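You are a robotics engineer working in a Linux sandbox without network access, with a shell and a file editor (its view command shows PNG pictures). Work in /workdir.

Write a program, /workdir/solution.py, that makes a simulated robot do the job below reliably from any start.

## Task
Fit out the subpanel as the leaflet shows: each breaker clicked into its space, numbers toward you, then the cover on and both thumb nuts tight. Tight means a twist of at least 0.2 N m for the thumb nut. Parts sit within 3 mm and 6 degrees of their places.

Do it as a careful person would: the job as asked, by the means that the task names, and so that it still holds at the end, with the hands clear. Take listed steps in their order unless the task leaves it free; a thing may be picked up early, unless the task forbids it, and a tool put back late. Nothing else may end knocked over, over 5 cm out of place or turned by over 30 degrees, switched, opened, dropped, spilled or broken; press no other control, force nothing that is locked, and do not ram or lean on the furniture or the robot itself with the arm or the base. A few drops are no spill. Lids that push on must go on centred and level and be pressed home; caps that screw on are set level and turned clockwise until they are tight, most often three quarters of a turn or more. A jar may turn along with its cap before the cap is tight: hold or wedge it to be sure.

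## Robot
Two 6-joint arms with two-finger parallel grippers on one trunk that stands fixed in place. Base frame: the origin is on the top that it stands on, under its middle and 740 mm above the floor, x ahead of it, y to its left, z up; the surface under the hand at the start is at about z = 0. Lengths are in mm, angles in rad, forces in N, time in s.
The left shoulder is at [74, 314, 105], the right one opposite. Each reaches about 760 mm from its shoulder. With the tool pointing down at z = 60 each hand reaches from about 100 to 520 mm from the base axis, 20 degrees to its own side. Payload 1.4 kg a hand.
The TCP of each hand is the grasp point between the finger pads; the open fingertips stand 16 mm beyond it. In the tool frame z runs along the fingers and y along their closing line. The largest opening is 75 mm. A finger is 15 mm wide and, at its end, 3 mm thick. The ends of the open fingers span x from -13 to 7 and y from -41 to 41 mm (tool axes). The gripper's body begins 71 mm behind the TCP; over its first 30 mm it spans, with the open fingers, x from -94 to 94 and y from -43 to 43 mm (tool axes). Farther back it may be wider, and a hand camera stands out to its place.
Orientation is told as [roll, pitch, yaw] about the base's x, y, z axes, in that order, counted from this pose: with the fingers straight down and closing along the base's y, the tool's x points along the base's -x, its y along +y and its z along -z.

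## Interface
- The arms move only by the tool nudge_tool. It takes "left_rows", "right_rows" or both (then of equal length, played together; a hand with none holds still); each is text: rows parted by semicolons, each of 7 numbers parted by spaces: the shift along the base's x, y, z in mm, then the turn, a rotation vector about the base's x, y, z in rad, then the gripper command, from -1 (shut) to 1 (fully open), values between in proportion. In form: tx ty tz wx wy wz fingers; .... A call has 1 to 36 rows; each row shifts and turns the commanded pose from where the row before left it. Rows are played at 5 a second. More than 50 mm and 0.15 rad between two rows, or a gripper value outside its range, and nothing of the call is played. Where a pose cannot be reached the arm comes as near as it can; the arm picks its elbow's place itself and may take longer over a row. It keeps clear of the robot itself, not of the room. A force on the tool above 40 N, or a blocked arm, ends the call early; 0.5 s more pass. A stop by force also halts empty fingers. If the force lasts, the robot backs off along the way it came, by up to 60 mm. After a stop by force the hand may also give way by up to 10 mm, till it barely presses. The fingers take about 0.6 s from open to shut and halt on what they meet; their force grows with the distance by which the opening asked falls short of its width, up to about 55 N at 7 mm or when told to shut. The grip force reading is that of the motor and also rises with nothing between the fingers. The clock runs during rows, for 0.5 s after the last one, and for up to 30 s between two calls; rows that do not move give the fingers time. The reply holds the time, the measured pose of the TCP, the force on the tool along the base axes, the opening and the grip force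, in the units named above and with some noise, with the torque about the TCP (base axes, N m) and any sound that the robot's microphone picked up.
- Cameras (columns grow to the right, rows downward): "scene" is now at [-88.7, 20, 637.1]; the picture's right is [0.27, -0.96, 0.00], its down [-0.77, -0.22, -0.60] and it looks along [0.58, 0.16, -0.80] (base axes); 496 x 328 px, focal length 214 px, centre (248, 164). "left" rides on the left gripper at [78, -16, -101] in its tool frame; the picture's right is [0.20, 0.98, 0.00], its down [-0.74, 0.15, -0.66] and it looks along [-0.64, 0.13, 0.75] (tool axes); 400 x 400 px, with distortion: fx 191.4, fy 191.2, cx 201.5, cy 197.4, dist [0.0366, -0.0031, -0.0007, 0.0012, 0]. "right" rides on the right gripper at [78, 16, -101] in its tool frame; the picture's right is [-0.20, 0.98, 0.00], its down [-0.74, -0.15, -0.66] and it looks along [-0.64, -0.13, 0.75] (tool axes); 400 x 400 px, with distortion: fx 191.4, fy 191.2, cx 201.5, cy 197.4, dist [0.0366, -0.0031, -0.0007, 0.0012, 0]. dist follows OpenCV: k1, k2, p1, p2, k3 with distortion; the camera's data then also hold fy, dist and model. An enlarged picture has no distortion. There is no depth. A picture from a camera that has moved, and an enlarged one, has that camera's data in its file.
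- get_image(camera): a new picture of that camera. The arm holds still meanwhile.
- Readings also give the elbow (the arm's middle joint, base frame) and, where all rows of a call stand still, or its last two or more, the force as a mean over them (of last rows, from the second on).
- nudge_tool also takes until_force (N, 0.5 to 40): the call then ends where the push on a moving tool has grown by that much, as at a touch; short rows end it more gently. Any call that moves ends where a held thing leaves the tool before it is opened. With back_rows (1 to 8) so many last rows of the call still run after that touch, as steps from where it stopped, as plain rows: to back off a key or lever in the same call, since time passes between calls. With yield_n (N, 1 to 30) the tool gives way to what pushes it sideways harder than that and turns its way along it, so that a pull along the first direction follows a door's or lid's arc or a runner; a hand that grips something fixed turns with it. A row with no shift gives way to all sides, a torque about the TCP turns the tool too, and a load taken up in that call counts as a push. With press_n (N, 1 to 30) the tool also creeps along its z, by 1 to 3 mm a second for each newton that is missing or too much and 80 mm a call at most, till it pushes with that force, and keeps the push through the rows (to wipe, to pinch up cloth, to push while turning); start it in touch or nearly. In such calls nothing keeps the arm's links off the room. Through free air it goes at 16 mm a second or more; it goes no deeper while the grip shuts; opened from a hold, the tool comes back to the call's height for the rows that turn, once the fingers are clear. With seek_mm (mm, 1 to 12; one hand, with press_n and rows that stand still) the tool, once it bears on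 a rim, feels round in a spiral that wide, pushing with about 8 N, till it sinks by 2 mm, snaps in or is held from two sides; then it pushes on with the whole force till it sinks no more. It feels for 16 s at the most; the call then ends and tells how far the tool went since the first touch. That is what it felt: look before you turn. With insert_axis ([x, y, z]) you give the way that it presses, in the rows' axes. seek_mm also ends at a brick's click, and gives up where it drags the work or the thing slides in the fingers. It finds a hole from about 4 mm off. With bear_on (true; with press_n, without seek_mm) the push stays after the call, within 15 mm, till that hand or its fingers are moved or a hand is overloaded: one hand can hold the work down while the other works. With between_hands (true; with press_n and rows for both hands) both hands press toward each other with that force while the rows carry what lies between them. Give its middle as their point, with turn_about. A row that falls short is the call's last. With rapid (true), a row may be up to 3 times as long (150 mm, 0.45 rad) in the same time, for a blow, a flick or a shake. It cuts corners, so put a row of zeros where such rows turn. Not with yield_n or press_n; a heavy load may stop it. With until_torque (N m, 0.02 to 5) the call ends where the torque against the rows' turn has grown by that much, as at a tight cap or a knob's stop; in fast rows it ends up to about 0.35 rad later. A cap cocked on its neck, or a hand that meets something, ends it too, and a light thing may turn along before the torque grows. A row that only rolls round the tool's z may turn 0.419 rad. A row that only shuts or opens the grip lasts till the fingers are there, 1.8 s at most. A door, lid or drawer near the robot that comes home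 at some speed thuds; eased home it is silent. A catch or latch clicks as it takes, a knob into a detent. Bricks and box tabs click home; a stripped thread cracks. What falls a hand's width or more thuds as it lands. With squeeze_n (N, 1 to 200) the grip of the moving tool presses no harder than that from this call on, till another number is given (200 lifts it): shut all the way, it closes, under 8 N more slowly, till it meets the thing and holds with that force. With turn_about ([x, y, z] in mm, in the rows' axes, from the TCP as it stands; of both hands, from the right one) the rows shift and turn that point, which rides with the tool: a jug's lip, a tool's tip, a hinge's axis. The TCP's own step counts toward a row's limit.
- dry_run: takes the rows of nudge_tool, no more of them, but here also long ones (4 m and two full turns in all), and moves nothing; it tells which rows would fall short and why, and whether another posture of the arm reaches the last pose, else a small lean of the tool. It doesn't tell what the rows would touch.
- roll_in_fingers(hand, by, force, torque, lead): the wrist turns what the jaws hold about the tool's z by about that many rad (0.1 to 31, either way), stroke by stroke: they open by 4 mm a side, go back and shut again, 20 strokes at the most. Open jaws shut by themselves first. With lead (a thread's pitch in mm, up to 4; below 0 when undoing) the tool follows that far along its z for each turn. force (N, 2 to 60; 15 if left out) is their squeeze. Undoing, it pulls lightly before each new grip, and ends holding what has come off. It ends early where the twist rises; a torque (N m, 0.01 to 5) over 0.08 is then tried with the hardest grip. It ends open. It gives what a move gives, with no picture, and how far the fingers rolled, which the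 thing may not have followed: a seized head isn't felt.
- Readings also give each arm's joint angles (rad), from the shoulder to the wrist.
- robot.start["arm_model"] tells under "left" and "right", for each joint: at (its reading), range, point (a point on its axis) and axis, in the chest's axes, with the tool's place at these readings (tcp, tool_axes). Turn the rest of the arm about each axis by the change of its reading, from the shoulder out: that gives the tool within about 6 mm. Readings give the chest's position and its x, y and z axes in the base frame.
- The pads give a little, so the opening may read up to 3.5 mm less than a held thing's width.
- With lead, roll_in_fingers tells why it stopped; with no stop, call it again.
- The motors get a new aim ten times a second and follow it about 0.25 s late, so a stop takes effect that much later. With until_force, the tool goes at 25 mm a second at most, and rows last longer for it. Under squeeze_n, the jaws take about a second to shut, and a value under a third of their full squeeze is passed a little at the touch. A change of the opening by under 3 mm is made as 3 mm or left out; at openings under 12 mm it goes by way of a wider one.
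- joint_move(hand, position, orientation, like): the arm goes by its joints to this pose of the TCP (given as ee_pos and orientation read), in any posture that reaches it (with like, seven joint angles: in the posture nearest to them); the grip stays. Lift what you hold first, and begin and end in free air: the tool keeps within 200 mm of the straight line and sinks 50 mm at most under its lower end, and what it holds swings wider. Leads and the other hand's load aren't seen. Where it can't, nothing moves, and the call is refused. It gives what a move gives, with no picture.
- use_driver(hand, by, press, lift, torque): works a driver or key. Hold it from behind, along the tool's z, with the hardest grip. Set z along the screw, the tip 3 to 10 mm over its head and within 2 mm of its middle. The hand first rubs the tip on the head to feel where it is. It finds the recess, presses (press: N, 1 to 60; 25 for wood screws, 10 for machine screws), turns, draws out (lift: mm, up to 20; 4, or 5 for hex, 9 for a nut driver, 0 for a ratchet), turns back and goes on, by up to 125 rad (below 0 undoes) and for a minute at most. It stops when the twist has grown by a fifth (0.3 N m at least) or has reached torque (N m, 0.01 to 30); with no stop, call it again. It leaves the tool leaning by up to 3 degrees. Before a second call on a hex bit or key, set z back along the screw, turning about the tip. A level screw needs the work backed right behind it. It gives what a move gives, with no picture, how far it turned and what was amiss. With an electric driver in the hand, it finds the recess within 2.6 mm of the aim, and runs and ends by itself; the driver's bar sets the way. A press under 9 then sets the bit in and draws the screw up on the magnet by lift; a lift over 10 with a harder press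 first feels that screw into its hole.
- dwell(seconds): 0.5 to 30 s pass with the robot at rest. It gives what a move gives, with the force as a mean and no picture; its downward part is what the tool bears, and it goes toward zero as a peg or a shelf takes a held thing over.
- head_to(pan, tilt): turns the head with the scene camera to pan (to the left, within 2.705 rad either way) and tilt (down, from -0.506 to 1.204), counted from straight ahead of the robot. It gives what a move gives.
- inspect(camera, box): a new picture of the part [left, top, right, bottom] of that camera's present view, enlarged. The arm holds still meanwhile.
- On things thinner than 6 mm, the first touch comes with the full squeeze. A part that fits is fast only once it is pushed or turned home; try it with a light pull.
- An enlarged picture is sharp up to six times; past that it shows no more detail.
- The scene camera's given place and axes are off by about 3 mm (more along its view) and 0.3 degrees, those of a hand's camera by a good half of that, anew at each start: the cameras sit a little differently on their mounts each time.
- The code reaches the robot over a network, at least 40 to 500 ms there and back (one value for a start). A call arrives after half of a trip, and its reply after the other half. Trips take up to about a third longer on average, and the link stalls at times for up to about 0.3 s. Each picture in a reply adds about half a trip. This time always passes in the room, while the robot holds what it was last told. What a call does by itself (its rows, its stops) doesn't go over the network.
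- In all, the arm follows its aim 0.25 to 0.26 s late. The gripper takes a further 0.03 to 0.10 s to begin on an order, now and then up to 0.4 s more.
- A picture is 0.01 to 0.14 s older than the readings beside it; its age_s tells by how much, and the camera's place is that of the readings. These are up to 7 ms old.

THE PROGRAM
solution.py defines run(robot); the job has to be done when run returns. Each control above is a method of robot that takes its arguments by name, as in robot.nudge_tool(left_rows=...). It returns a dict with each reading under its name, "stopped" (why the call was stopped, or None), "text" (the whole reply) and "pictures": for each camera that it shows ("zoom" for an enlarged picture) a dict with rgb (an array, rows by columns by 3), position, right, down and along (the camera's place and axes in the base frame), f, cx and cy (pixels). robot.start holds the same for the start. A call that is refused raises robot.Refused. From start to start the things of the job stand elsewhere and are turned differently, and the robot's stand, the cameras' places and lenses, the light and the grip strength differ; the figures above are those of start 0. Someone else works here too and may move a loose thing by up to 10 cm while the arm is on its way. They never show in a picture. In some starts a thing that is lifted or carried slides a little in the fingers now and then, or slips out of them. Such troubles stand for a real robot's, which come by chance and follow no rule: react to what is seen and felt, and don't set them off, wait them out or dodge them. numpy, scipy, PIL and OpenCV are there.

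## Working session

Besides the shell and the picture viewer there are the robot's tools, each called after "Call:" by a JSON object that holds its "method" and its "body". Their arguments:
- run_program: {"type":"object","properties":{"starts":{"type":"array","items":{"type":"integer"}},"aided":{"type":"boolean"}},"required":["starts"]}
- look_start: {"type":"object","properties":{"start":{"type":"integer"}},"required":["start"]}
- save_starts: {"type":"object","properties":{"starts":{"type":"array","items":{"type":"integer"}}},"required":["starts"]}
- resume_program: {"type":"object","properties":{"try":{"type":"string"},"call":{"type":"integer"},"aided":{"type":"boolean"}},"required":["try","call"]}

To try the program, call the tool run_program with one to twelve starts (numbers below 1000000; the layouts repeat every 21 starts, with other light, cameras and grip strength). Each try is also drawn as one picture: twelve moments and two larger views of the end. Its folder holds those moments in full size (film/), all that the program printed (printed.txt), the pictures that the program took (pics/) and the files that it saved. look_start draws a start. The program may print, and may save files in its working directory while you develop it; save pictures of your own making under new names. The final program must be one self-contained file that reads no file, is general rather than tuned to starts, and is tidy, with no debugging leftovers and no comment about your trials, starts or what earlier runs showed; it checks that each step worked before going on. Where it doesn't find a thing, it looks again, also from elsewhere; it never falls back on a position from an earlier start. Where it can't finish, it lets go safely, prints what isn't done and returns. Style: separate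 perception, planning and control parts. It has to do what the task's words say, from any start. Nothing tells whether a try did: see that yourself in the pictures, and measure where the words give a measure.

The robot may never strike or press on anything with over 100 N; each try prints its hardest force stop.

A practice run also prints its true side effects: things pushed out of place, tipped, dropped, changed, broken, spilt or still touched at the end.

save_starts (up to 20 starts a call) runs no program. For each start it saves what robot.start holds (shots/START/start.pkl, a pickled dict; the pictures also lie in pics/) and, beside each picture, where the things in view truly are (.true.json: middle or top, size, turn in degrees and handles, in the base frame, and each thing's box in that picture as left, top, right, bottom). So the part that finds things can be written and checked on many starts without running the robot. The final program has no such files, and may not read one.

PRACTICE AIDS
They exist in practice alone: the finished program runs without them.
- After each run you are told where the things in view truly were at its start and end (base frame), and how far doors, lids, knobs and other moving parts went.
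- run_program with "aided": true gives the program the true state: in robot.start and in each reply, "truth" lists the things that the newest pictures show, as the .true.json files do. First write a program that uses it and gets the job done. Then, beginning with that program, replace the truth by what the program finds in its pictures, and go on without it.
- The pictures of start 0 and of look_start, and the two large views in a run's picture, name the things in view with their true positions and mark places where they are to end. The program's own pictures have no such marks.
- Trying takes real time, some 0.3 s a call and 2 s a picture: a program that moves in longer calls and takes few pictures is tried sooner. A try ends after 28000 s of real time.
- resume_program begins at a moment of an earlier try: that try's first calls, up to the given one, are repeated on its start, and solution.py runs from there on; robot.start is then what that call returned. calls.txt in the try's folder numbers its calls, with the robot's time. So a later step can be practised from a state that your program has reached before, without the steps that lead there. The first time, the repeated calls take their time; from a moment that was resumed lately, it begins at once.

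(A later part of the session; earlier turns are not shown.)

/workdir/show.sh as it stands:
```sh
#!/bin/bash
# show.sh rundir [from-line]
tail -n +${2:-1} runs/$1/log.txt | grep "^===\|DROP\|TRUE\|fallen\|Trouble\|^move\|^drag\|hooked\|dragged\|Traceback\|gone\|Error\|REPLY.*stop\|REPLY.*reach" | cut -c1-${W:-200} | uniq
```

```bash
cd /workdir
for s in 2 5 8; do echo "#### $s"; n=$(grep -n "DROP nut" runs/037_start$s/log.txt | head -1 | cut -d: -f1); W=190 ./show.sh 037_start$s $n | head -60; done
```

```text
#### 2
DROP nut [243.8  80.5  14.2]
Trouble with the first thumb nut: it slipped out of the fingers.
=== the first thumb nut  t=925
TRUE 603 nut last [244.8  79.4  40.3] [([373.0, -25.0, 8.0], -117.0, 0), ([240.0, 84.0, 8.0], -129.0, 0)]
fallen nut [243.5  88.8   8. ] [ -4.  -0. 100.] 167 0.79 0.78 277 [91, 91, 92, 73, 84, 88, 91, 91, 92, 92, 93, 93, 78]
move nut B0.2 None 
=== the second thumb nut  t=1012
move nut A0.2 None 
DROP nut [376.1 -10.2 130.1]
Trouble with the second thumb nut: it slipped out of the fingers.
=== the second thumb nut  t=1040
TRUE 670 nut last [376.4  -8.  130.2] [([394.0, -46.0, 8.0], -154.0, 180), ([401.0, 369.0, 91.0], -90.0, 0)]
fallen nut [401.7 -44.9   2.5] [  2. -97.  25.] 129 0.72 0.63 183 [82, 81, 80, 81, 83, 82, 84, 81, -3, 83, 71, 79, 74]
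Trouble with the second thumb nut: the nut is out of reach.
=== the second thumb nut  t=1069
TRUE 683 nut last [400.6 -39.9  16. ] [([394.0, -46.0, 8.0], -154.0, 180), ([401.0, 369.0, 91.0], -90.0, 0)]
fallen nut [401.  -41.8   4.1] [ 17.   8. -98.] 169 0.73 0.71 182 [83, 72, 76, 81, 79, 82, 75, 74, 87, 85, 82, 79, 83]
Trouble with the second thumb nut: the nut is out of reach.
=== the second thumb nut  t=1098
TRUE 696 nut last [400.6 -40.3  16.1] [([394.0, -46.0, 8.0], -154.0, 180), ([401.0, 369.0, 91.0], -90.0, 0)]
fallen nut [401.9 -44.6   9.1] [-52. -68. -51.] 178 0.76 0.74 169 [79, 74, 89, 79, 81, 81, 79, 81, 87, 84, 68, 74, 77]
Trouble with the second thumb nut: the nut is out of reach.
=== the second thumb nut  t=1129
TRUE 709 nut last [400.3 -41.   16.1] [([394.0, -46.0, 8.0], -154.0, 180), ([401.0, 369.0, 91.0], -90.0, 0)]
fallen nut [401.9 -39.6   9. ] [ 10.  10. -99.] 213 0.69 0.67 155 [81, 76, 82, 79, 80, 81, 82, 81, 82, 81, 81, 73, 81]
Trouble with the second thumb nut: the nut is out of reach.
=== the second thumb nut  t=1160
TRUE 722 nut last [399.7 -41.1  16.1] [([394.0, -46.0, 8.0], -154.0, 180), ([401.0, 369.0, 91.0], -90.0, 0)]
fallen nut [400.7 -45.    6.5] [-41. -90.  12.] 159 0.69 0.67 166 [82, 81, 78, 82, 81, 81, 81, 81, 81, 82, 69, 70, 76]
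Trouble with the second thumb nut: the nut is out of reach.
=== the second thumb nut  t=1190
TRUE 735 nut last [399.2 -41.1  16. ] [([394.0, -46.0, 8.0], -154.0, 180), ([401.0, 369.0, 91.0], -90.0, 0)]
fallen nut [402.2 -45.4   2.4] [-81.  49.  33.] 146 0.72 0.73 186 [85, 77, 79, 84, 80, 82, 81, 85, 82, 86, 69, 76, 80]
move nut A0.5 [276. -26.   0.] 
Trouble with the second thumb nut: the nut is out of reach.
=== the second thumb nut  t=1229
TRUE 752 nut last [396.3 -39.6  16.1] [([394.0, -46.0, 8.0], -154.0, 180), ([401.0, 369.0, 91.0], -90.0, 0)]
fallen nut [402.  -41.9   7.9] [-76.  63.  18.] 196 0.70 0.70 184 [82, 79, 84, 80, 82, 78, 84, 80, 81, 83, 76, 68, 75]
move nut A0.5 [276. -26.   0.] 
move nut A0.5 [332.   2.   0.] 
move nut A0.2 None 
Trouble with the second thumb nut: the nut is out of reach.
=== the second thumb nut  t=1311
TRUE 791 nut last [328.7   0.4  16.1] [([325.0, -5.0, 8.0], 93.0, 180), ([401.0, 369.0, 91.0], -90.0, 0)]
fallen nut [326.6  -1.4   8.7] [  -2.    1. -100.] 208 0.70 0.70 170 [81, 79, 81, 79, 75, 81, 79, 79, 82, 82, 84, 83, 81]
Trouble with the second thumb nut: the nut is out of reach.
=== clearing the hand  t=1356
#### 5
DROP nut [216.3 -70.9  22.7]
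Trouble with the first thumb nut: it slipped out of the fingers.
=== the first thumb nut  t=2006
TRUE 1007 nut last [217.8 -74.8  55.2] [([433.0, -93.0, 8.0], -125.0, 0), ([215.0, -62.0, 8.0], -159.0, 0)]
fallen nut [217.1 -68.   10.9] [ -1. -12.  99.] 183 0.71 0.66 184 [73, 72, 82, 71, 73, 71, 74, 74, 71, 83, 78, 84, 68]
move nut A0.2 None 
Trouble with the first thumb nut: the grip missed.
=== the first thumb nut  t=2061
move nut A0.2 None 
Trouble with the first thumb nut: the nut is no longer where it was.
=== the first thumb nut  t=2069
TRUE 1034 nut last [206.2 -69.8  12.6] [([433.0, -93.0, 8.0], -125.0, 0), ([127.0, -62.0, 8.0], -156.0, 0)]
fallen nut [127.9 -67.5  10.6] [  2.  -1. 100.] 129 0.72 0.61 149 [76, 77, 74, 74, 75, -12, 75, 82, 84, 73]
TRUE 1040 nut last [128.  -67.6   2.6] [([433.0, -93.0, 8.0], -125.0, 0), ([127.0, -62.0, 8.0], -156.0, 0)]
fallen nut [125.9 -68.8   9.6] [ -4.   6. 100.] 112 0.79 0.79 199 [68, 74, 74, 75, 75, 67, 76, 73, 93, 93, 93, 93, 76]
move nut B0.2 None 
=== the second thumb nut  t=2186
move nut A0.5 [192. -54.   0.] 
move nut A0.4 None 
Trouble with the second thumb nut: the fingers came down on something.
=== the second thumb nut  t=2214
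move nut A0.5 [192. -54.   0.] 
Trouble with the second thumb nut: the fingers came down on something.
=== the second thumb nut  t=2237
move nut A-0.3 [220. -54.   0.] 
DROP nut [ 434.1 -101.    25.5]
Trouble with the second thumb nut: it slipped out of the fingers.
=== the second thumb nut  t=2269
TRUE 1140 nut last [ 433.7 -100.4   27. ] [([443.0, -116.0, 12.0], -154.0, 90), ([462.0, 269.0, 91.0], -173.0, 0)]
fallen nut [ 450.2 -122.5   16. ] [ 43. -89. -15.] 184 0.81 0.79 118 [89, 93, 93, 94, 94, 93, 93, 94, 22, 93, 90, 31, 63]
Trouble with the second thumb nut: the nut is out of reach.
=== the second thumb nut  t=2303
   REPLY {'left hand out of reach, approached as far as the arm can': "row 11 (row 11: the arm can't take that pose from this posture; short by 4.0 mm and 0.052 rad)"}
TRUE 1152 nut last [ 442.1 -108.6   12.6] [([443.0, -116.0, 12.0], -154.0, 90), ([462.0, 269.0, 91.0], -173.0, 0)]
fallen nut [ 448.1 -124.6   16.9] [75. 66. -5.] 124 0.80 0.82 123 [71, 71, 71, 94, 73, 67, 93, 70, 77, 94, 86, 36, 67]
move nut A2.0 [198.9 -50.   12.6] 
Trouble with the second thumb nut: the nut is no longer where it was.
=== the second thumb nut  t=2351
TRUE 1172 nut last [ 435.3 -109.8   12.6] [([443.0, -116.0, 12.0], -154.0, 90), ([462.0, 269.0, 91.0], -173.0, 0)]
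fallen nut [ 446.4 -124.6   12.1] [ 99. -10.   6.] 217 0.68 0.65 94 [76, 72, 74, 81, 76, 70, 72, 72, 81, 80, 80, 60, 67]
Trouble with the second thumb nut: the nut is out of reach.
=== the second thumb nut  t=2385
TRUE 1185 nut last [ 438.8 -110.4   12.6] [([443.0, -116.0, 12.0], -154.0, 90), ([462.0, 269.0, 91.0], -173.0, 0)]
fallen nut [ 448.4 -124.9   15.4] [-98.  -3. -18.] 189 0.76 0.75 93 [76, 77, 80, 89, 87, 90, 89, 84, 78, 88, 84, 32, 59]
Trouble with the second thumb nut: the nut is out of reach.
=== the second thumb nut  t=2418
TRUE 1198 nut last [ 441.  -112.6   12.6] [([443.0, -116.0, 12.0], -154.0, 90), ([462.0, 269.0, 91.0], -173.0, 0)]
fallen nut [ 448.3 -125.    10.8] [-86.  50. -10.] 172 0.77 0.78 136 [72, 86, 77, 87, 89, 87, 90, 91, 79, 91, 89, 49, 65]
Trouble with the second thumb nut: the nut is out of reach.
=== the second thumb nut  t=2452
TRUE 1211 nut last [ 439.3 -109.6   12.6] [([443.0, -116.0, 12.0], -154.0, 90), ([462.0, 269.0, 91.0], -173.0, 0)]
fallen nut [ 448.1 -124.8   18.5] [19. 98. -9.] 189 0.76 0.71 75 [73, 81, 73, 83, 81, 75, 86, 80, 75, 88, 82, 26, 56]
Trouble with the second thumb nut: the nut is out of reach.
=== clearing the hand  t=2488
#### 8
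DROP nut [309.3  54.3 140.9]
Trouble with the first thumb nut: it slipped out of the fingers.
=== the first thumb nut  t=1424
TRUE 750 nut last [308.6  55.3 140.8] [([431.0, -1.0, 8.0], -160.0, 0), ([336.0, 56.0, 10.0], -73.0, 25)]
fallen nut [331.1  52.3  12.2] [-50.  87.  -1.] 165 0.71 0.69 110 [69, 77, 81, 79, 79, 82, 83, 79, 26, 82, 84, 66, 73]
move nut A0.2 None 
Trouble with the first thumb nut: the fingers came down on something.
=== the first thumb nut  t=1496
move nut A0.2 None 
move nut A0.3 None 
=== the second thumb nut  t=1597
move nut B0.2 None 
DROP nut [418.7  -0.8 138.8]
Trouble with the second thumb nut: it slipped out of the fingers.
=== the second thumb nut  t=1632
TRUE 845 nut last [418.6  -0.9 137. ] [([441.0, -6.0, 12.0], -135.0, 90), ([414.0, 345.0, 91.0], -124.0, 0)]
fallen nut [434.2  -5.5  14.1] [ 70. -71.   3.] 211 0.77 0.76 126 [90, 89, 90, 91, 91, 89, 89, 90, 46, 90, 90, 59, 63]
move nut A1.8 [310.9   6.   12.6] 
move nut A-1.0 [312.    2.   12.6] 
Trouble with the second thumb nut: the nut is no longer where it was.
=== the second thumb nut  t=1738
TRUE 891 nut last [307.3   9.2  12.6] [([311.0, 5.0, 12.0], 120.0, 90), ([414.0, 345.0, 91.0], -124.0, 0)]
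fallen nut [303.7   5.3  12. ] [91. 41. -5.] 193 0.80 0.80 144 [94, 84, 85, 90, 92, 86, 86, 91, 81, 94, 94, 61, 70]
move nut A-1.0 [312.    2.   12.6] 
Trouble with the second thumb nut: the nut is no longer where it was.
=== the second thumb nut  t=1786
TRUE 907 nut last [307.4   8.7  12.6] [([311.0, 5.0, 12.0], 120.0, 90), ([414.0, 345.0, 91.0], -124.0, 0)]
fallen nut [304.3   6.5  12.2] [ 55. -83.  -9.] 185 0.78 0.76 172 [87, 91, 85, 88, 89, 88, 87, 90, 87, 89, 87, 56, 73]
move nut A-1.0 [312.    2.   12.6] 
Trouble with the second thumb nut: the nut is no longer where it was.
=== the second thumb nut  t=1835
TRUE 923 nut last [306.9   9.6  12.6] [([311.0, 5.0, 12.0], 120.0, 90), ([414.0, 345.0, 91.0], -124.0, 0)]
fallen nut [304.6   5.9  11.6] [ -8. 100.  -3.] 187 0.77 0.73 141 [88, 87, 87, 88, 88, 89, 90, 89, 86, 89, 89, 61, 68]
move nut A-1.0 [312.    2.   12.6] 
Trouble with the second thumb nut: the nut is no longer where it was.
=== the second thumb nut  t=1884
TRUE 939 nut last [307.7   9.3  12.6] [([311.0, 5.0, 12.0], 120.0, 90), ([414.0, 345.0, 91.0], -124.0, 0)]
fallen nut [304.1   5.2  11.1] [-99.  -7. -10.] 184 0.80 0.78 139 [92, 82, 91, 93, 81, 89, 91, 91, 92, 94, 91, 62, 68]
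move nut A-1.0 [312.    2.   12.6] 
Trouble with the second thumb nut: the nut is no longer where it was.
=== the second thumb nut  t=1934
TRUE 955 nut last [307.6   9.1  12.6] [([311.0, 5.0, 12.0], 120.0, 90), ([414.0, 345.0, 91.0], -124.0, 0)]
fallen nut [304.6   4.9  11.3] [ 50. -86. -11.] 185 0.78 0.79 143 [86, 83, 91, 89, 87, 82, 84, 88, 91, 92, 90, 70, 71]
move nut A-1.0 [312.    2.   12.6] 
Trouble with the second thumb nut: the nut is no longer where it was.
=== the second thumb nut  t=1982
TRUE 971 nut last [307.7   9.3  12.6] [([311.0, 5.0, 12.0], 120.0, 90), ([414.0, 345.0, 91.0], -124.0, 0)]
fallen nut [304.1   5.5  11.2] [  -0. -100.   -9.] 186 0.78 0.72 158 [88, 83, 85, 89, 89, 82, 90, 81, 86, 90, 87, 69, 75]
move nut A-1.0 [312.    2.   12.6] 
Trouble with the second thumb nut: the nut is no longer where it was.
=== the second thumb nut  t=2032
TRUE 987 nut last [307.4   9.5  12.6] [([311.0, 5.0, 12.0], 120.0, 90), ([414.0, 345.0, 91.0], -124.0, 0)]
fallen nut [304.3   6.4  12.7] [-69. -73.  -1.] 165 0.74 0.75 139 [87, 86, 86, 87, 87, 87, 88, 84, 86, 88, 86, 61, 68]
move nut A1.0 [312.    2.   12.6] 
move nut A-1.0 [312.    2.   12.6] 
Trouble with the second thumb nut: the nut is no longer where it was.
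=== clearing the hand  t=2201
```

```bash
cd /workdir; for s in 10 11 13 15; do echo "#### $s"; n=$(grep -n "DROP nut" runs/037_start$s/log.txt | head -1 | cut -d: -f1); W=150 ./show.sh 037_start$s $n | grep -v "^===" | head -24; done; echo "#### 7"; W=170 ./show.sh 037_start7 | head -30
```

```text
#### 10
DROP nut [206.8   9.6  43.6]
Trouble with the first thumb nut: it slipped out of the fingers.
TRUE 647 nut last [207.2   9.3  69.4] [([204.0, 28.0, 12.0], -148.0, 90), ([179.0, -48.0, 8.0], -134.0, 0)]
fallen nut [200.5  23.5  15.4] [ 73. -68.  -7.] 203 0.80 0.79 134 [92, 94, 93, 93, 92, 92, 92, 93, 37, 94, 92, 36, 40]
move nut A-1.0 [224.   -4.9  12.6] 
Trouble with the first thumb nut: the nut is no longer where it was.
TRUE 681 nut last [206.1  21.3  12.6] [([221.0, 37.0, 12.0], 31.0, 90), ([179.0, -48.0, 8.0], -134.0, 0)]
fallen nut [218.7  32.1  13.6] [-65.  74. -15.] 180 0.77 0.79 103 [90, 87, 89, 90, 85, 91, 86, 89, 61, 90, 90, 38, 39]
move nut A-1.0 [224.   -4.9  12.6] 
Trouble with the first thumb nut: the nut is no longer where it was.
TRUE 701 nut last [220.9  25.4  12.6] [([221.0, 37.0, 12.0], 31.0, 90), ([179.0, -48.0, 8.0], -134.0, 0)]
fallen nut [219.   32.3  12.6] [ 98. -14. -13.] 173 0.80 0.81 124 [93, 91, 91, 93, 91, 94, 93, 86, 84, 94, 93, 35, 39]
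move nut A-1.0 [224.   -4.9  12.6] 
move nut A-1.0 [226.9  -2.   12.6] 
Trouble with the first thumb nut: the nut is no longer where it was.
TRUE 735 nut last [233.9  28.7  12.6] [([235.0, 40.0, 12.0], 31.0, 90), ([179.0, -48.0, 8.0], -134.0, 0)]
fallen nut [231.8  36.5  13.7] [72. 69. -9.] 181 0.79 0.76 122 [88, 91, 91, 89, 89, 90, 90, 86, 79, 92, 90, 34, 35]
move nut A-1.0 [226.9  -2.   12.6] 
move nut A-1.0 [224.   -4.9  12.6] 
Trouble with the first thumb nut: the nut is no longer where it was.
TRUE 769 nut last [231.8  26.4  12.6] [([256.0, 48.0, 12.0], 30.0, 90), ([179.0, -48.0, 8.0], -134.0, 0)]
fallen nut [251.5  43.7  14. ] [87. 49. -4.] 186 0.75 0.75 124 [88, 87, 88, 89, 87, 87, 85, 89, 32, 89, 88, 36, 37]
move nut A-1.4 [224.   -4.9  12.6] 
move nut A-1.0 [224.   -4.9  12.6] 
#### 11
DROP nut [356.2 276.4 130.1]
Trouble with the first thumb nut: it slipped out of the fingers.
TRUE 661 nut last [358.1 276.1 155.5] [([321.0, 252.0, 98.0], 7.0, 15), ([233.0, 50.0, 8.0], -119.0, 0)]
fallen nut [316.5 253.4  97. ] [-6. 30. 95.] 143 0.79 0.79 134 [92, 75, 70, 90, 76, 79, 82, 77, 43, 93, 0, 87, 70]
move nut B0.2 None 
   REPLY {'stopped': 'stopped in row 8 (left hand): the held thing left the tool'}
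Trouble with the first thumb nut: it slipped out of the fingers.
TRUE 686 nut last [319.  252.1 128.7] [([235.0, 321.0, 11.0], -43.0, 44), ([233.0, 50.0, 8.0], -119.0, 0)]
fallen nut [229.9 321.9  10.4] [-37. -60.  71.] 101 0.82 0.76 205 [92, 93, 95, 94, 95, 49, 94, 70, 0, 69]
TRUE 695 nut last [235.4 320.7   4.7] [([235.0, 321.0, 11.0], -43.0, 44), ([233.0, 50.0, 8.0], -119.0, 0)]
fallen nut [229.1 324.3  10.4] [64. 33. 70.] 114 0.86 0.84 198 [99, 99, 97, 99, 99, 98, 98, 99, 98, 99, 78, 0, 68]
Trouble with the first thumb nut: the nut is out of reach.
TRUE 708 nut last [232.9 323.9   3.3] [([235.0, 321.0, 11.0], -43.0, 44), ([233.0, 50.0, 8.0], -119.0, 0)]
fallen nut [229.  323.7   7.5] [ 52. -46.  72.] 104 0.85 0.85 216 [97, 96, 98, 96, 97, 96, 98, 97, 97, 99, 66, 65, 66]
Trouble with the first thumb nut: the nut is out of reach.
TRUE 721 nut last [233.2 321.8   3.3] [([235.0, 321.0, 11.0], -43.0, 44), ([233.0, 50.0, 8.0], -119.0, 0)]
fallen nut [229.4 324.2   7.8] [-44. -54.  72.] 103 0.86 0.86 207 [99, 99, 99, 98, 99, 99, 100, 100, 98, 98, 61, 64, 61]
Trouble with the first thumb nut: the nut is out of reach.
TRUE 734 nut last [233.9 321.8   3.4] [([235.0, 321.0, 11.0], -43.0, 44), ([233.0, 50.0, 8.0], -119.0, 0)]
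fallen nut [228.8 322.8   8.6] [69. -2. 73.] 103 0.85 0.85 210 [96, 97, 98, 97, 97, 97, 98, 97, 99, 98, 62, 66, 65]
Trouble with the first thumb nut: the nut is out of reach.
TRUE 747 nut last [233.2 320.9   3.6] [([235.0, 321.0, 11.0], -43.0, 44), ([233.0, 50.0, 8.0], -119.0, 0)]
fallen nut [229.1 323.1   7.5] [ 66. -21.  72.] 102 0.79 0.75 201 [92, 91, 89, 90, 92, 90, 90, 90, 90, 92, 66, 66, 65]
Trouble with the first thumb nut: the nut is out of reach.
#### 13
DROP nut [307.   88.6 130.9]
Trouble with the first thumb nut: it slipped out of the fingers.
TRUE 685 nut last [306.4  89.1 153.8] [([222.0, -42.0, 8.0], -147.0, 0), ([293.0, 76.0, 88.0], -91.0, 45)]
fallen nut [294.1  71.4  86.4] [-39. -59.  70.] 137 0.76 0.71 263 [88, 87, 88, 87, 88, 86, 89, 84, 39, 88, 0, 70, 67]
Trouble with the first thumb nut: the nut is out of reach.
TRUE 698 nut last [297.   76.   82.9] [([222.0, -42.0, 8.0], -147.0, 0), ([293.0, 76.0, 88.0], -91.0, 45)]
fallen nut [294.3  71.9  87.8] [ 66. -41.  63.] 168 0.79 0.76 250 [91, 92, 92, 88, 91, 88, 88, 90, 90, 90, 0, 70, 69]
Trouble with the first thumb nut: the nut is out of reach.
TRUE 711 nut last [297.2  76.6  84.6] [([222.0, -42.0, 8.0], -147.0, 0), ([293.0, 76.0, 88.0], -91.0, 45)]
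fallen nut [294.1  71.7  87. ] [72.  4. 69.] 135 0.78 0.79 270 [90, 91, 92, 90, 90, 90, 90, 91, 92, 91, 0, 59, 64]
Trouble with the first thumb nut: the nut is out of reach.
TRUE 724 nut last [296.8  75.5  82.1] [([222.0, -42.0, 8.0], -147.0, 0), ([293.0, 76.0, 88.0], -91.0, 45)]
fallen nut [294.8  71.6  86.1] [75. 21. 62.] 161 0.79 0.80 257 [93, 92, 92, 91, 91, 92, 91, 92, 93, 93, 0, 69, 70]
Trouble with the first thumb nut: the nut is out of reach.
TRUE 737 nut last [297.2  76.7  83.6] [([222.0, -42.0, 8.0], -147.0, 0), ([293.0, 76.0, 88.0], -91.0, 45)]
fallen nut [293.9  70.8  86.9] [75.  2. 66.] 146 0.78 0.79 269 [89, 90, 92, 90, 91, 91, 91, 90, 89, 91, 0, 61, 66]
Trouble with the first thumb nut: the nut is out of reach.
TRUE 750 nut last [295.7  75.6  83.5] [([222.0, -42.0, 8.0], -147.0, 0), ([293.0, 76.0, 88.0], -91.0, 45)]
fallen nut [295.   71.5  86.4] [-75.  20.  63.] 168 0.80 0.78 284 [92, 92, 93, 93, 94, 92, 91, 91, 93, 93, 0, 67, 69]
Trouble with the first thumb nut: the nut is out of reach.
TRUE 763 nut last [296.5  75.5  83.2] [([222.0, -42.0, 8.0], -147.0, 0), ([293.0, 76.0, 88.0], -91.0, 45)]
fallen nut [294.6  70.8  85.9] [ 74. -22.  64.] 166 0.81 0.77 280 [93, 87, 94, 93, 94, 94, 92, 94, 93, 94, 0, 70, 71]
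Trouble with the first thumb nut: the nut is out of reach.
TRUE 776 nut last [296.4  75.8  83.4] [([222.0, -42.0, 8.0], -147.0, 0), ([293.0, 76.0, 88.0], -91.0, 45)]
#### 15
DROP nut [203.7  80.2   8.8]
Trouble with the first thumb nut: it slipped out of the fingers.
TRUE 647 nut last [202.9  82.1  34.3] [([331.0, 49.0, 8.0], -141.0, 0), ([212.0, 79.0, 8.0], -167.0, 0)]
fallen nut [207.3  78.4  10.5] [ -5.   4. 100.] 174 0.82 0.83 153 [79, 74, 95, 75, 78, 76, 78, 78, 96, 96, 95, 95, 80]
move nut A0.2 None 
move nut A0.2 None 
DROP nut [328.5 114.8  99.3]
Trouble with the second thumb nut: it slipped out of the fingers.
TRUE 711 nut last [326.4 117.4 124.9] [([324.0, 159.0, 11.0], -139.0, 33), ([401.0, 461.0, 91.0], -93.0, 0)]
fallen nut [325.3 170.4   9.1] [-83. -30. -46.] 133 0.70 0.69 95 [70, 79, 65, 73, 74, 82, 75, 78, -12, 84, 67, 38, 56]
move nut A1.0 [394.9 118.   12.6] 
Trouble with the second thumb nut: the nut is no longer where it was.
TRUE 727 nut last [318.4 161.6  12.6] [([324.0, 159.0, 11.0], -139.0, 33), ([401.0, 461.0, 91.0], -93.0, 0)]
fallen nut [325.2 168.1  10. ] [-93. -21. -29.] 89 0.73 0.72 75 [79, 75, 71, 75, 86, 73, 76, 76, 50, 0, 67, 0, 0]
move nut A0.8 [388. 114.   0.] 
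Trouble with the second thumb nut: the nut is no longer where it was.
TRUE 743 nut last [336.9 163.4  12.6] [([324.0, 159.0, 11.0], -139.0, 33), ([401.0, 461.0, 91.0], -93.0, 0)]
fallen nut [328.5 167.1   7.8] [ 87.  36. -33.] 110 0.74 0.71 74 [85, 81, 75, 74, 82, 76, 83, 72, 83, 86, 68, 45, 60]
TRUE 754 nut last [322.3 159.   12.6] [([324.0, 159.0, 11.0], -139.0, 33), ([401.0, 461.0, 91.0], -93.0, 0)]
fallen nut [327.9 167.8   7.6] [ 32. -94. -13.] 99 0.72 0.66 81 [81, 69, 73, 81, 84, 73, 77, 84, 48, 84, 71, 0, 0]
Trouble with the second thumb nut: the nut is out of reach.
TRUE 767 nut last [317.4 163.1  12.6] [([324.0, 159.0, 11.0], -139.0, 33), ([401.0, 461.0, 91.0], -93.0, 0)]
fallen nut [327.1 166.8   9.9] [93. 11. 34.] 134 0.76 0.75 70 [83, 77, 83, 86, 80, 78, 64, 80, 88, 85, 65, 52, 60]
TRUE 778 nut last [323.  164.2   7.3] [([324.0, 159.0, 11.0], -139.0, 33), ([401.0, 461.0, 91.0], -93.0, 0)]
#### 7
=== finding the parts  t=0
=== the green breaker in space 1  t=27
move green A0.3 [  80. -110.    0.] 
move green A0.2 [220. -82.   0.] 
move green A0.2 None 
DROP green [405.9  88.2 128.4]
Trouble with the green breaker in space 1: it slipped out of the fingers.
=== the green breaker in space 1  t=91
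TRUE 64 green last [407.6  89.5 129.2] [([297.0, -99.0, 33.0], 97.0, 157)]
fallen green [ 294.1 -103.3   26.7] [-20. -17. -97.] 42 0.58 0.65 32 [57, 43, 38, 40, 64, 5, 56, -4, 54]
TRUE 73 green last [ 287.4 -109.8   61. ] [([297.0, -99.0, 33.0], 97.0, 157)]
fallen green [294.3 -99.6  36.5] [ -5.  43. -90.] 171 0.72 0.67 91 [84, 84, 84, 84, 85, 26, 85]
Trouble with the green breaker in space 1: the green is out of reach.
=== the green breaker in space 1  t=150
TRUE 89 green last [280.  -99.8  68.9] [([297.0, -99.0, 33.0], 97.0, 157)]
fallen green [295.5 -98.5  36.9] [ -3.  36. -93.] 173 0.61 0.51 82 [70, 70, 73, 69, 61, 71, 71, 21, 71]
Trouble with the green breaker in space 1: the green is out of reach.
=== the green breaker in space 1  t=188
TRUE 105 green last [282.1 -99.8  68.3] [([297.0, -99.0, 33.0], 97.0, 157)]
fallen green [295.6 -98.8  36.6] [ -5.  38. -92.] 174 0.69 0.66 82 [82, 82, 82, 50, 83, 82, 21, 82]
Trouble with the green breaker in space 1: the green is out of reach.
=== the green breaker in space 1  t=224
TRUE 121 green last [ 281.6 -100.7   69.1] [([297.0, -99.0, 33.0], 97.0, 157)]
fallen green [295.  -98.4  36.3] [ -2.  37. -93.] 175 0.64 0.57 84 [76, 76, 76, 53, 76, 76, 19, 76]
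Trouble with the green breaker in space 1: the green is out of reach.
=== the green breaker in space 1  t=260
TRUE 137 green last [ 281.7 -100.2   68.8] [([297.0, -99.0, 33.0], 97.0, 157)]
fallen green [295.1 -99.1  36.9] [ -5.  37. -93.] 174 0.67 0.62 82 [79, 80, 80, 79, 79, 79, 23, 79]
Trouble with the green breaker in space 1: the green is out of reach.
=== the green breaker in space 1  t=298
```

```bash
cd /workdir; cat src/models.py; ls runs/037_start2 | head -40; echo; grep -c "slipped out" runs/0{28,32,33}_*/log.txt runs/028_*/printed.txt 2>/dev/null | grep -v ":0"; grep -h "slipped out\|left the tool" runs/0{32,33}_*/log.txt runs/028_*/printed.txt | cut -c1-100 | sort | uniq -c | sort -rn
```

```text
WOOD, STEEL, BLACK, BRASS = (140, 100, 72), (155, 155, 158), (48, 46, 48), (185, 140, 45)
PAINT = {"red": (190, 45, 40), "green": (45, 125, 60), "blue": (45, 80, 165),
         "yellow": (205, 165, 40), "white": (205, 200, 195)}
PITCH, SEAT_Z, RIM_Z, STUD_Z = 25.4, 26.0, 74.0, 90.0
SHOULDER_Z, BOSS_Z, FULL_GAP = 46.2, 62.4, 75.0
TIGHT_Z, THREAD_Z = 77.0, 83.0
STUDS = [(-108.0, -70.0), (85.0, 70.0)]
TURNS = np.arange(12) * np.pi / 6


def panel_solids():
    solids = [box((-155, 155), (-107, 107), (0, 18), (172, 142, 95)),
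              box((-134, 134), (-94, 94), (18, 21), (100, 100, 104), False),
              box((-108, 108), (-39, 39), (21, 26), (58, 56, 58), False),
              box((-104.1, 104.1), (9, 27.2), (25.9, 26.4), (195, 105, 58)),
              box((-101.3, 101.3), (-66.9, -48.6), (21, 22.1), (170, 166, 162)),
              box((-115, 49.5), (66.1, 76.1), (21, 33.5), (175, 172, 172))]
    for s in (-1, 1):
        solids += [box((s * 134.7, s * 132.1), (-89, 89), (18, RIM_Z), STEEL),
                   box((-129, 129), (s * 94.8, s * 92.2), (18, RIM_Z), STEEL),
                   box((-108, 108), (s * 39, s * 41.9), (21, 36.8), BLACK, s < 0)]
        solids += [box((s * 128.5, s * 135), (t * 88.5, t * 95), (18, RIM_Z), None) for t in (-1, 1)]
    for x in (np.arange(8) - 3.5) * PITCH:
        solids.append(box((x - 0.6, x + 0.6), (12.1, 24.1), (26.4, 43), (150, 62, 32)))
    for x in (np.arange(7) - 3) * PITCH:
        solids.append(box((x - 0.5, x + 0.5), (-66.8, -48.7), (22, 22.12), (115, 112, 110)))
    for x, y in STUDS:
        solids += [cylinder(x, y, 8.1, (21, 74.4), STEEL), cylinder(x, y, 2.8, (74.4, STUD_Z), (235, 232, 230), 8)]
    return solids


def breaker_solids(colour):
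    extra = PITCH / 2 if colour == "green" else 0.0
    w = 12 + extra
    return [box((-w, w), (-38, 38), (0, SHOULDER_Z), BLACK),
            box((-w, w), (-22, 22), (SHOULDER_Z, BOSS_Z), PAINT[colour]),
            box((3.8 - w, w - 3.8), (-2.8, 18.3), (61, BOSS_Z + 0.1), BLACK),
            box((5 - w, w - 5), (-0.4, 7.9), (BOSS_Z, 71), BLACK)] + [
        cylinder(x, -30.2, 3.6, (SHOULDER_Z, 47), (170, 168, 168), 8) for x in sorted({extra, -extra})]


def cover_solids():
    solids = [box((-45, 85), (-82, -58), (2, 3.1), (205, 198, 188)), box((-45, 85), (-58, -42), (2, 3.1), (215, 130, 35))]
    for s in (-1, 1):
        solids += [box((-135, 135), (s * 23.6, s * 95), (0, 3), STEEL), box((s * 103.2, s * 135), (-23.7, 23.7), (0, 3), STEEL),
                   box((s * 103.2, s * 106.1), (-26.5, 26.5), (3, 20.8), STEEL),
                   box((-103.2, 103.2), (s * 23.6, s * 26.5), (3, 20.8), STEEL)]
    return solids + [cylinder(x, y, 4.1, (2, 3.05), (70, 55, 45), 12) for x, y in STUDS]


def nut_solids():
    return [cylinder(0, 0, 12.5, (4.8, 16), BRASS, 24, True), cylinder(0, 0, 4.4, (15, 16.05), (60, 35, 15), 16, True),
            cylinder(0, 0, 7.1, (0, 4.8), BRASS, 16, True), cylinder(0, 0, 4.2, (-0.05, 1), (60, 35, 15), 16, True)]


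def stud_solids():
    return [cylinder(0, 0, 3, (RIM_Z, STUD_Z - 1), STEEL, 16, True), cylinder(0, 0, 2.05, (RIM_Z, STUD_Z), (235,) * 3, 12, True)]


def leaflet_solids():
    return [Solid([(x, y + d, z) for x in (-211, 211) for y, z in ((-95, 0), (54, 265)) for d in (0, 2)], (170, 160, 145))]


def gripper_solids(gap):
    """What the gripper hides from its own camera, in the tool frame."""
    finger = [(-13, 0, 17), (4, 0, 17), (-13, 4, 17), (4, 4, 17), (-15, 0, 0), (9, 0, 0), (-15, 8, 0), (9, 8, 0),
              (-60, 0, -71), (25, 0, -71), (-60, 45, -71), (25, 45, -71)]
    return [Solid([(x, s * (gap / 2 + y), z) for x, y, z in finger], None) for s in (-1, 1)] + [
        box((-90, 10), (-94, 94), (-130, -68), None)]


TABLE = [box((-1500, 1500), (-1500, 1500), (-50, 0), WOOD, False)]
SOLIDS = {"panel": panel_solids(), "cover": cover_solids(), "nut": nut_solids(), "leaflet": leaflet_solids(),
          **{colour: breaker_solids(colour) for colour in PAINT}}


CORNERS = {kind: np.concatenate([solid.vertices for solid in solids]) for kind, solids in SOLIDS.items()}
MIDDLES = {kind: (corners.min(0) + corners.max(0)) / 2 for kind, corners in CORNERS.items()}


def rest_poses(kind):
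    """The ways in which a thing can lie on the table, upright first."""
    turns = []
    if kind in PAINT:
        turns = [rot(np.pi / 2 * np.array(axis)) for axis in ([0, 1, 0], [0, -1, 0], [1, 0, 0], [-1, 0, 0])]
    elif kind == "nut":
        turns = [rot([0, -np.pi / 2, 0]) @ rot(UP * turn) for turn in TURNS] + [rot([np.pi, 0, 0])]
    return [np.eye(4)] + [pose(R, -R @ MIDDLES[kind] * [1, 1, 0] - UP * (CORNERS[kind] @ R[2]).min()) for R in turns]


RESTS = {kind: rest_poses(kind) for kind in SOLIDS}


def rest_of(kind, T):
    return max(RESTS[kind], key=lambda rest: rest[2, :3] @ T[2, :3])


def rested(kind, T):
    """The nearest pose in which the thing rests on the table."""
    rest = rest_of(kind, T)
    return flat_pose(*apply(T, MIDDLES[kind])[:2], yaw_of(T @ inv(rest))) @ rest


def settled(kind, T):
    """The pose at rest on the table if the thing is nearly in it, else the pose itself."""
    rest = rested(kind, T)
    tilt, height = np.arccos(min(rest[2, :3] @ T[2, :3], 1)), (apply(T, MIDDLES[kind]) - apply(rest, MIDDLES[kind]))[2]
    return rest if height < 5 and tilt < {"cover": 0.06, "nut": 0.3}.get(kind, 0.15) else T


def upright(T):
    return T[2, 2] > 0.9


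def capsule(a, b, radius):
    corners = np.array([(x, y, z) for x in (-1, 0, 1) for y in (-1, 0, 1) for z in (-1, 0, 1) if x or y or z])
    return Solid(np.concatenate([end + radius * unit(corners) for end in (a, b)]), None)


MAST = [cylinder(2, 0, 56, (0, 25), None), box((-38, 38), (-38, 38), (0, 110), None),
        capsule(np.array([0.0, 0, 90]), np.array([-140.0, 0, 500]), 22)]
FOOT = [box((-42, 42), (-103, 103), (0, 22), None), cylinder(0, 0, 50, (0, 150), None, 8)]
calls.txt
film
film.png
log.txt
pics
printed.txt
seek_530_cover.pkl
seek_539_cover.pkl
seek_603_nut.pkl
seek_670_nut.pkl
seek_683_nut.pkl
seek_696_nut.pkl
seek_709_nut.pkl
seek_722_nut.pkl
seek_735_nut.pkl
seek_752_nut.pkl
seek_791_nut.pkl
seek_96_red.pkl
solution.py
state_cover_in_hand_516.pkl
state_cover_in_hand_553.pkl
state_nut_in_hand_619.pkl
state_nut_in_hand_656.pkl
state_nut_started_640.pkl
state_seek_530.pkl
state_seek_539.pkl
state_seek_603.pkl
state_seek_670.pkl
state_seek_683.pkl
state_seek_696.pkl
state_seek_709.pkl
state_seek_722.pkl
state_seek_735.pkl
state_seek_752.pkl
state_seek_791.pkl
state_seek_96.pkl
state_step10_641.pkl
state_step1_18.pkl
state_step2_70.pkl
state_step3_171.pkl

runs/032_start42/log.txt:1
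runs/032_start51/log.txt:1
runs/032_start62/log.txt:2
runs/033_start69/log.txt:4
runs/033_start72/log.txt:1
runs/033_start73/log.txt:3
runs/033_start74/log.txt:1
runs/033_start77/log.txt:1
runs/033_start82/log.txt:2
runs/028_start11/printed.txt:1
runs/028_start12/printed.txt:2
runs/028_start14/printed.txt:1
runs/028_start15/printed.txt:1
runs/028_start18/printed.txt:1
      7 Trouble with the yellow breaker in space 7: it slipped out of the fingers.
      7 Trouble with the white breaker in space 5: it slipped out of the fingers.
      5    REPLY {'stopped': 'stopped in row 8 (left hand): the held thing left the tool'}
      3    REPLY {'stopped': 'stopped in row 10 (left hand): the held thing left the tool'}
      2 Trouble with the cover: it slipped out of the fingers.
      2 Trouble with the blue breaker in space 4: it slipped out of the fingers.
      2    REPLY {'stopped': 'stopped in row 9 (left hand): the held thing left the tool'}
      2    REPLY {'stopped': 'stopped in row 6 (left hand): the held thing left the tool'}
      2    REPLY {'stopped': 'stopped in row 4 (left hand): the held thing left the tool'}
      1 Trouble with the second thumb nut: it slipped out of the fingers.
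      1 Trouble with the red breaker in space 3: it slipped out of the fingers.
      1 Trouble with the green breaker in space 1: it slipped out of the fingers.
      1 Trouble with the blue breaker in space 8: it slipped out of the fingers.
      1    REPLY {'stopped': 'stopped in row 9 (right hand): the held thing left the tool'}
      1    REPLY {'stopped': 'stopped in row 9 (left hand): the held thing left the tool', 'heard': 'thud'}
      1    REPLY {'stopped': 'stopped in row 8 (left hand): the held thing left the tool', 'heard': 'thud'}
      1    REPLY {'stopped': 'stopped in row 7 (right hand): the held thing left the tool'}
      1    REPLY {'stopped': 'stopped in row 7 (left hand): the held thing left the tool'}
      1    REPLY {'stopped': 'stopped in row 5 (left hand): the held thing left the tool'}
      1    REPLY {'stopped': 'stopped in row 30 (left hand): the held thing left the tool', 'heard': 'thud'}
      1    REPLY {'stopped': 'stopped in row 23 (left hand): the held thing left the tool'}
      1    REPLY {'stopped': 'stopped in row 21 (left hand): the held thing left the tool'}
      1    REPLY {'stopped': 'stopped in row 18 (left hand): the held thing left the tool'}
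      1    REPLY {'stopped': 'stopped in row 18 (left hand): the held thing left the tool', 'heard': 'thud, 
      1    REPLY {'stopped': 'stopped in row 17 (left hand): the held thing left the tool'}
      1    REPLY {'stopped': 'stopped in row 16 (left hand): the held thing left the tool'}
      1    REPLY {'stopped': 'stopped in row 15 (left hand): the held thing left the tool'}
      1    REPLY {'stopped': 'stopped in row 14 (left hand): the held thing left the tool'}
      1    REPLY {'stopped': 'stopped in row 12 (left hand): the held thing left the tool', 'heard': 'thud'}
      1    REPLY {'stopped': 'stopped in row 11 (left hand): the held thing left the tool'}
```

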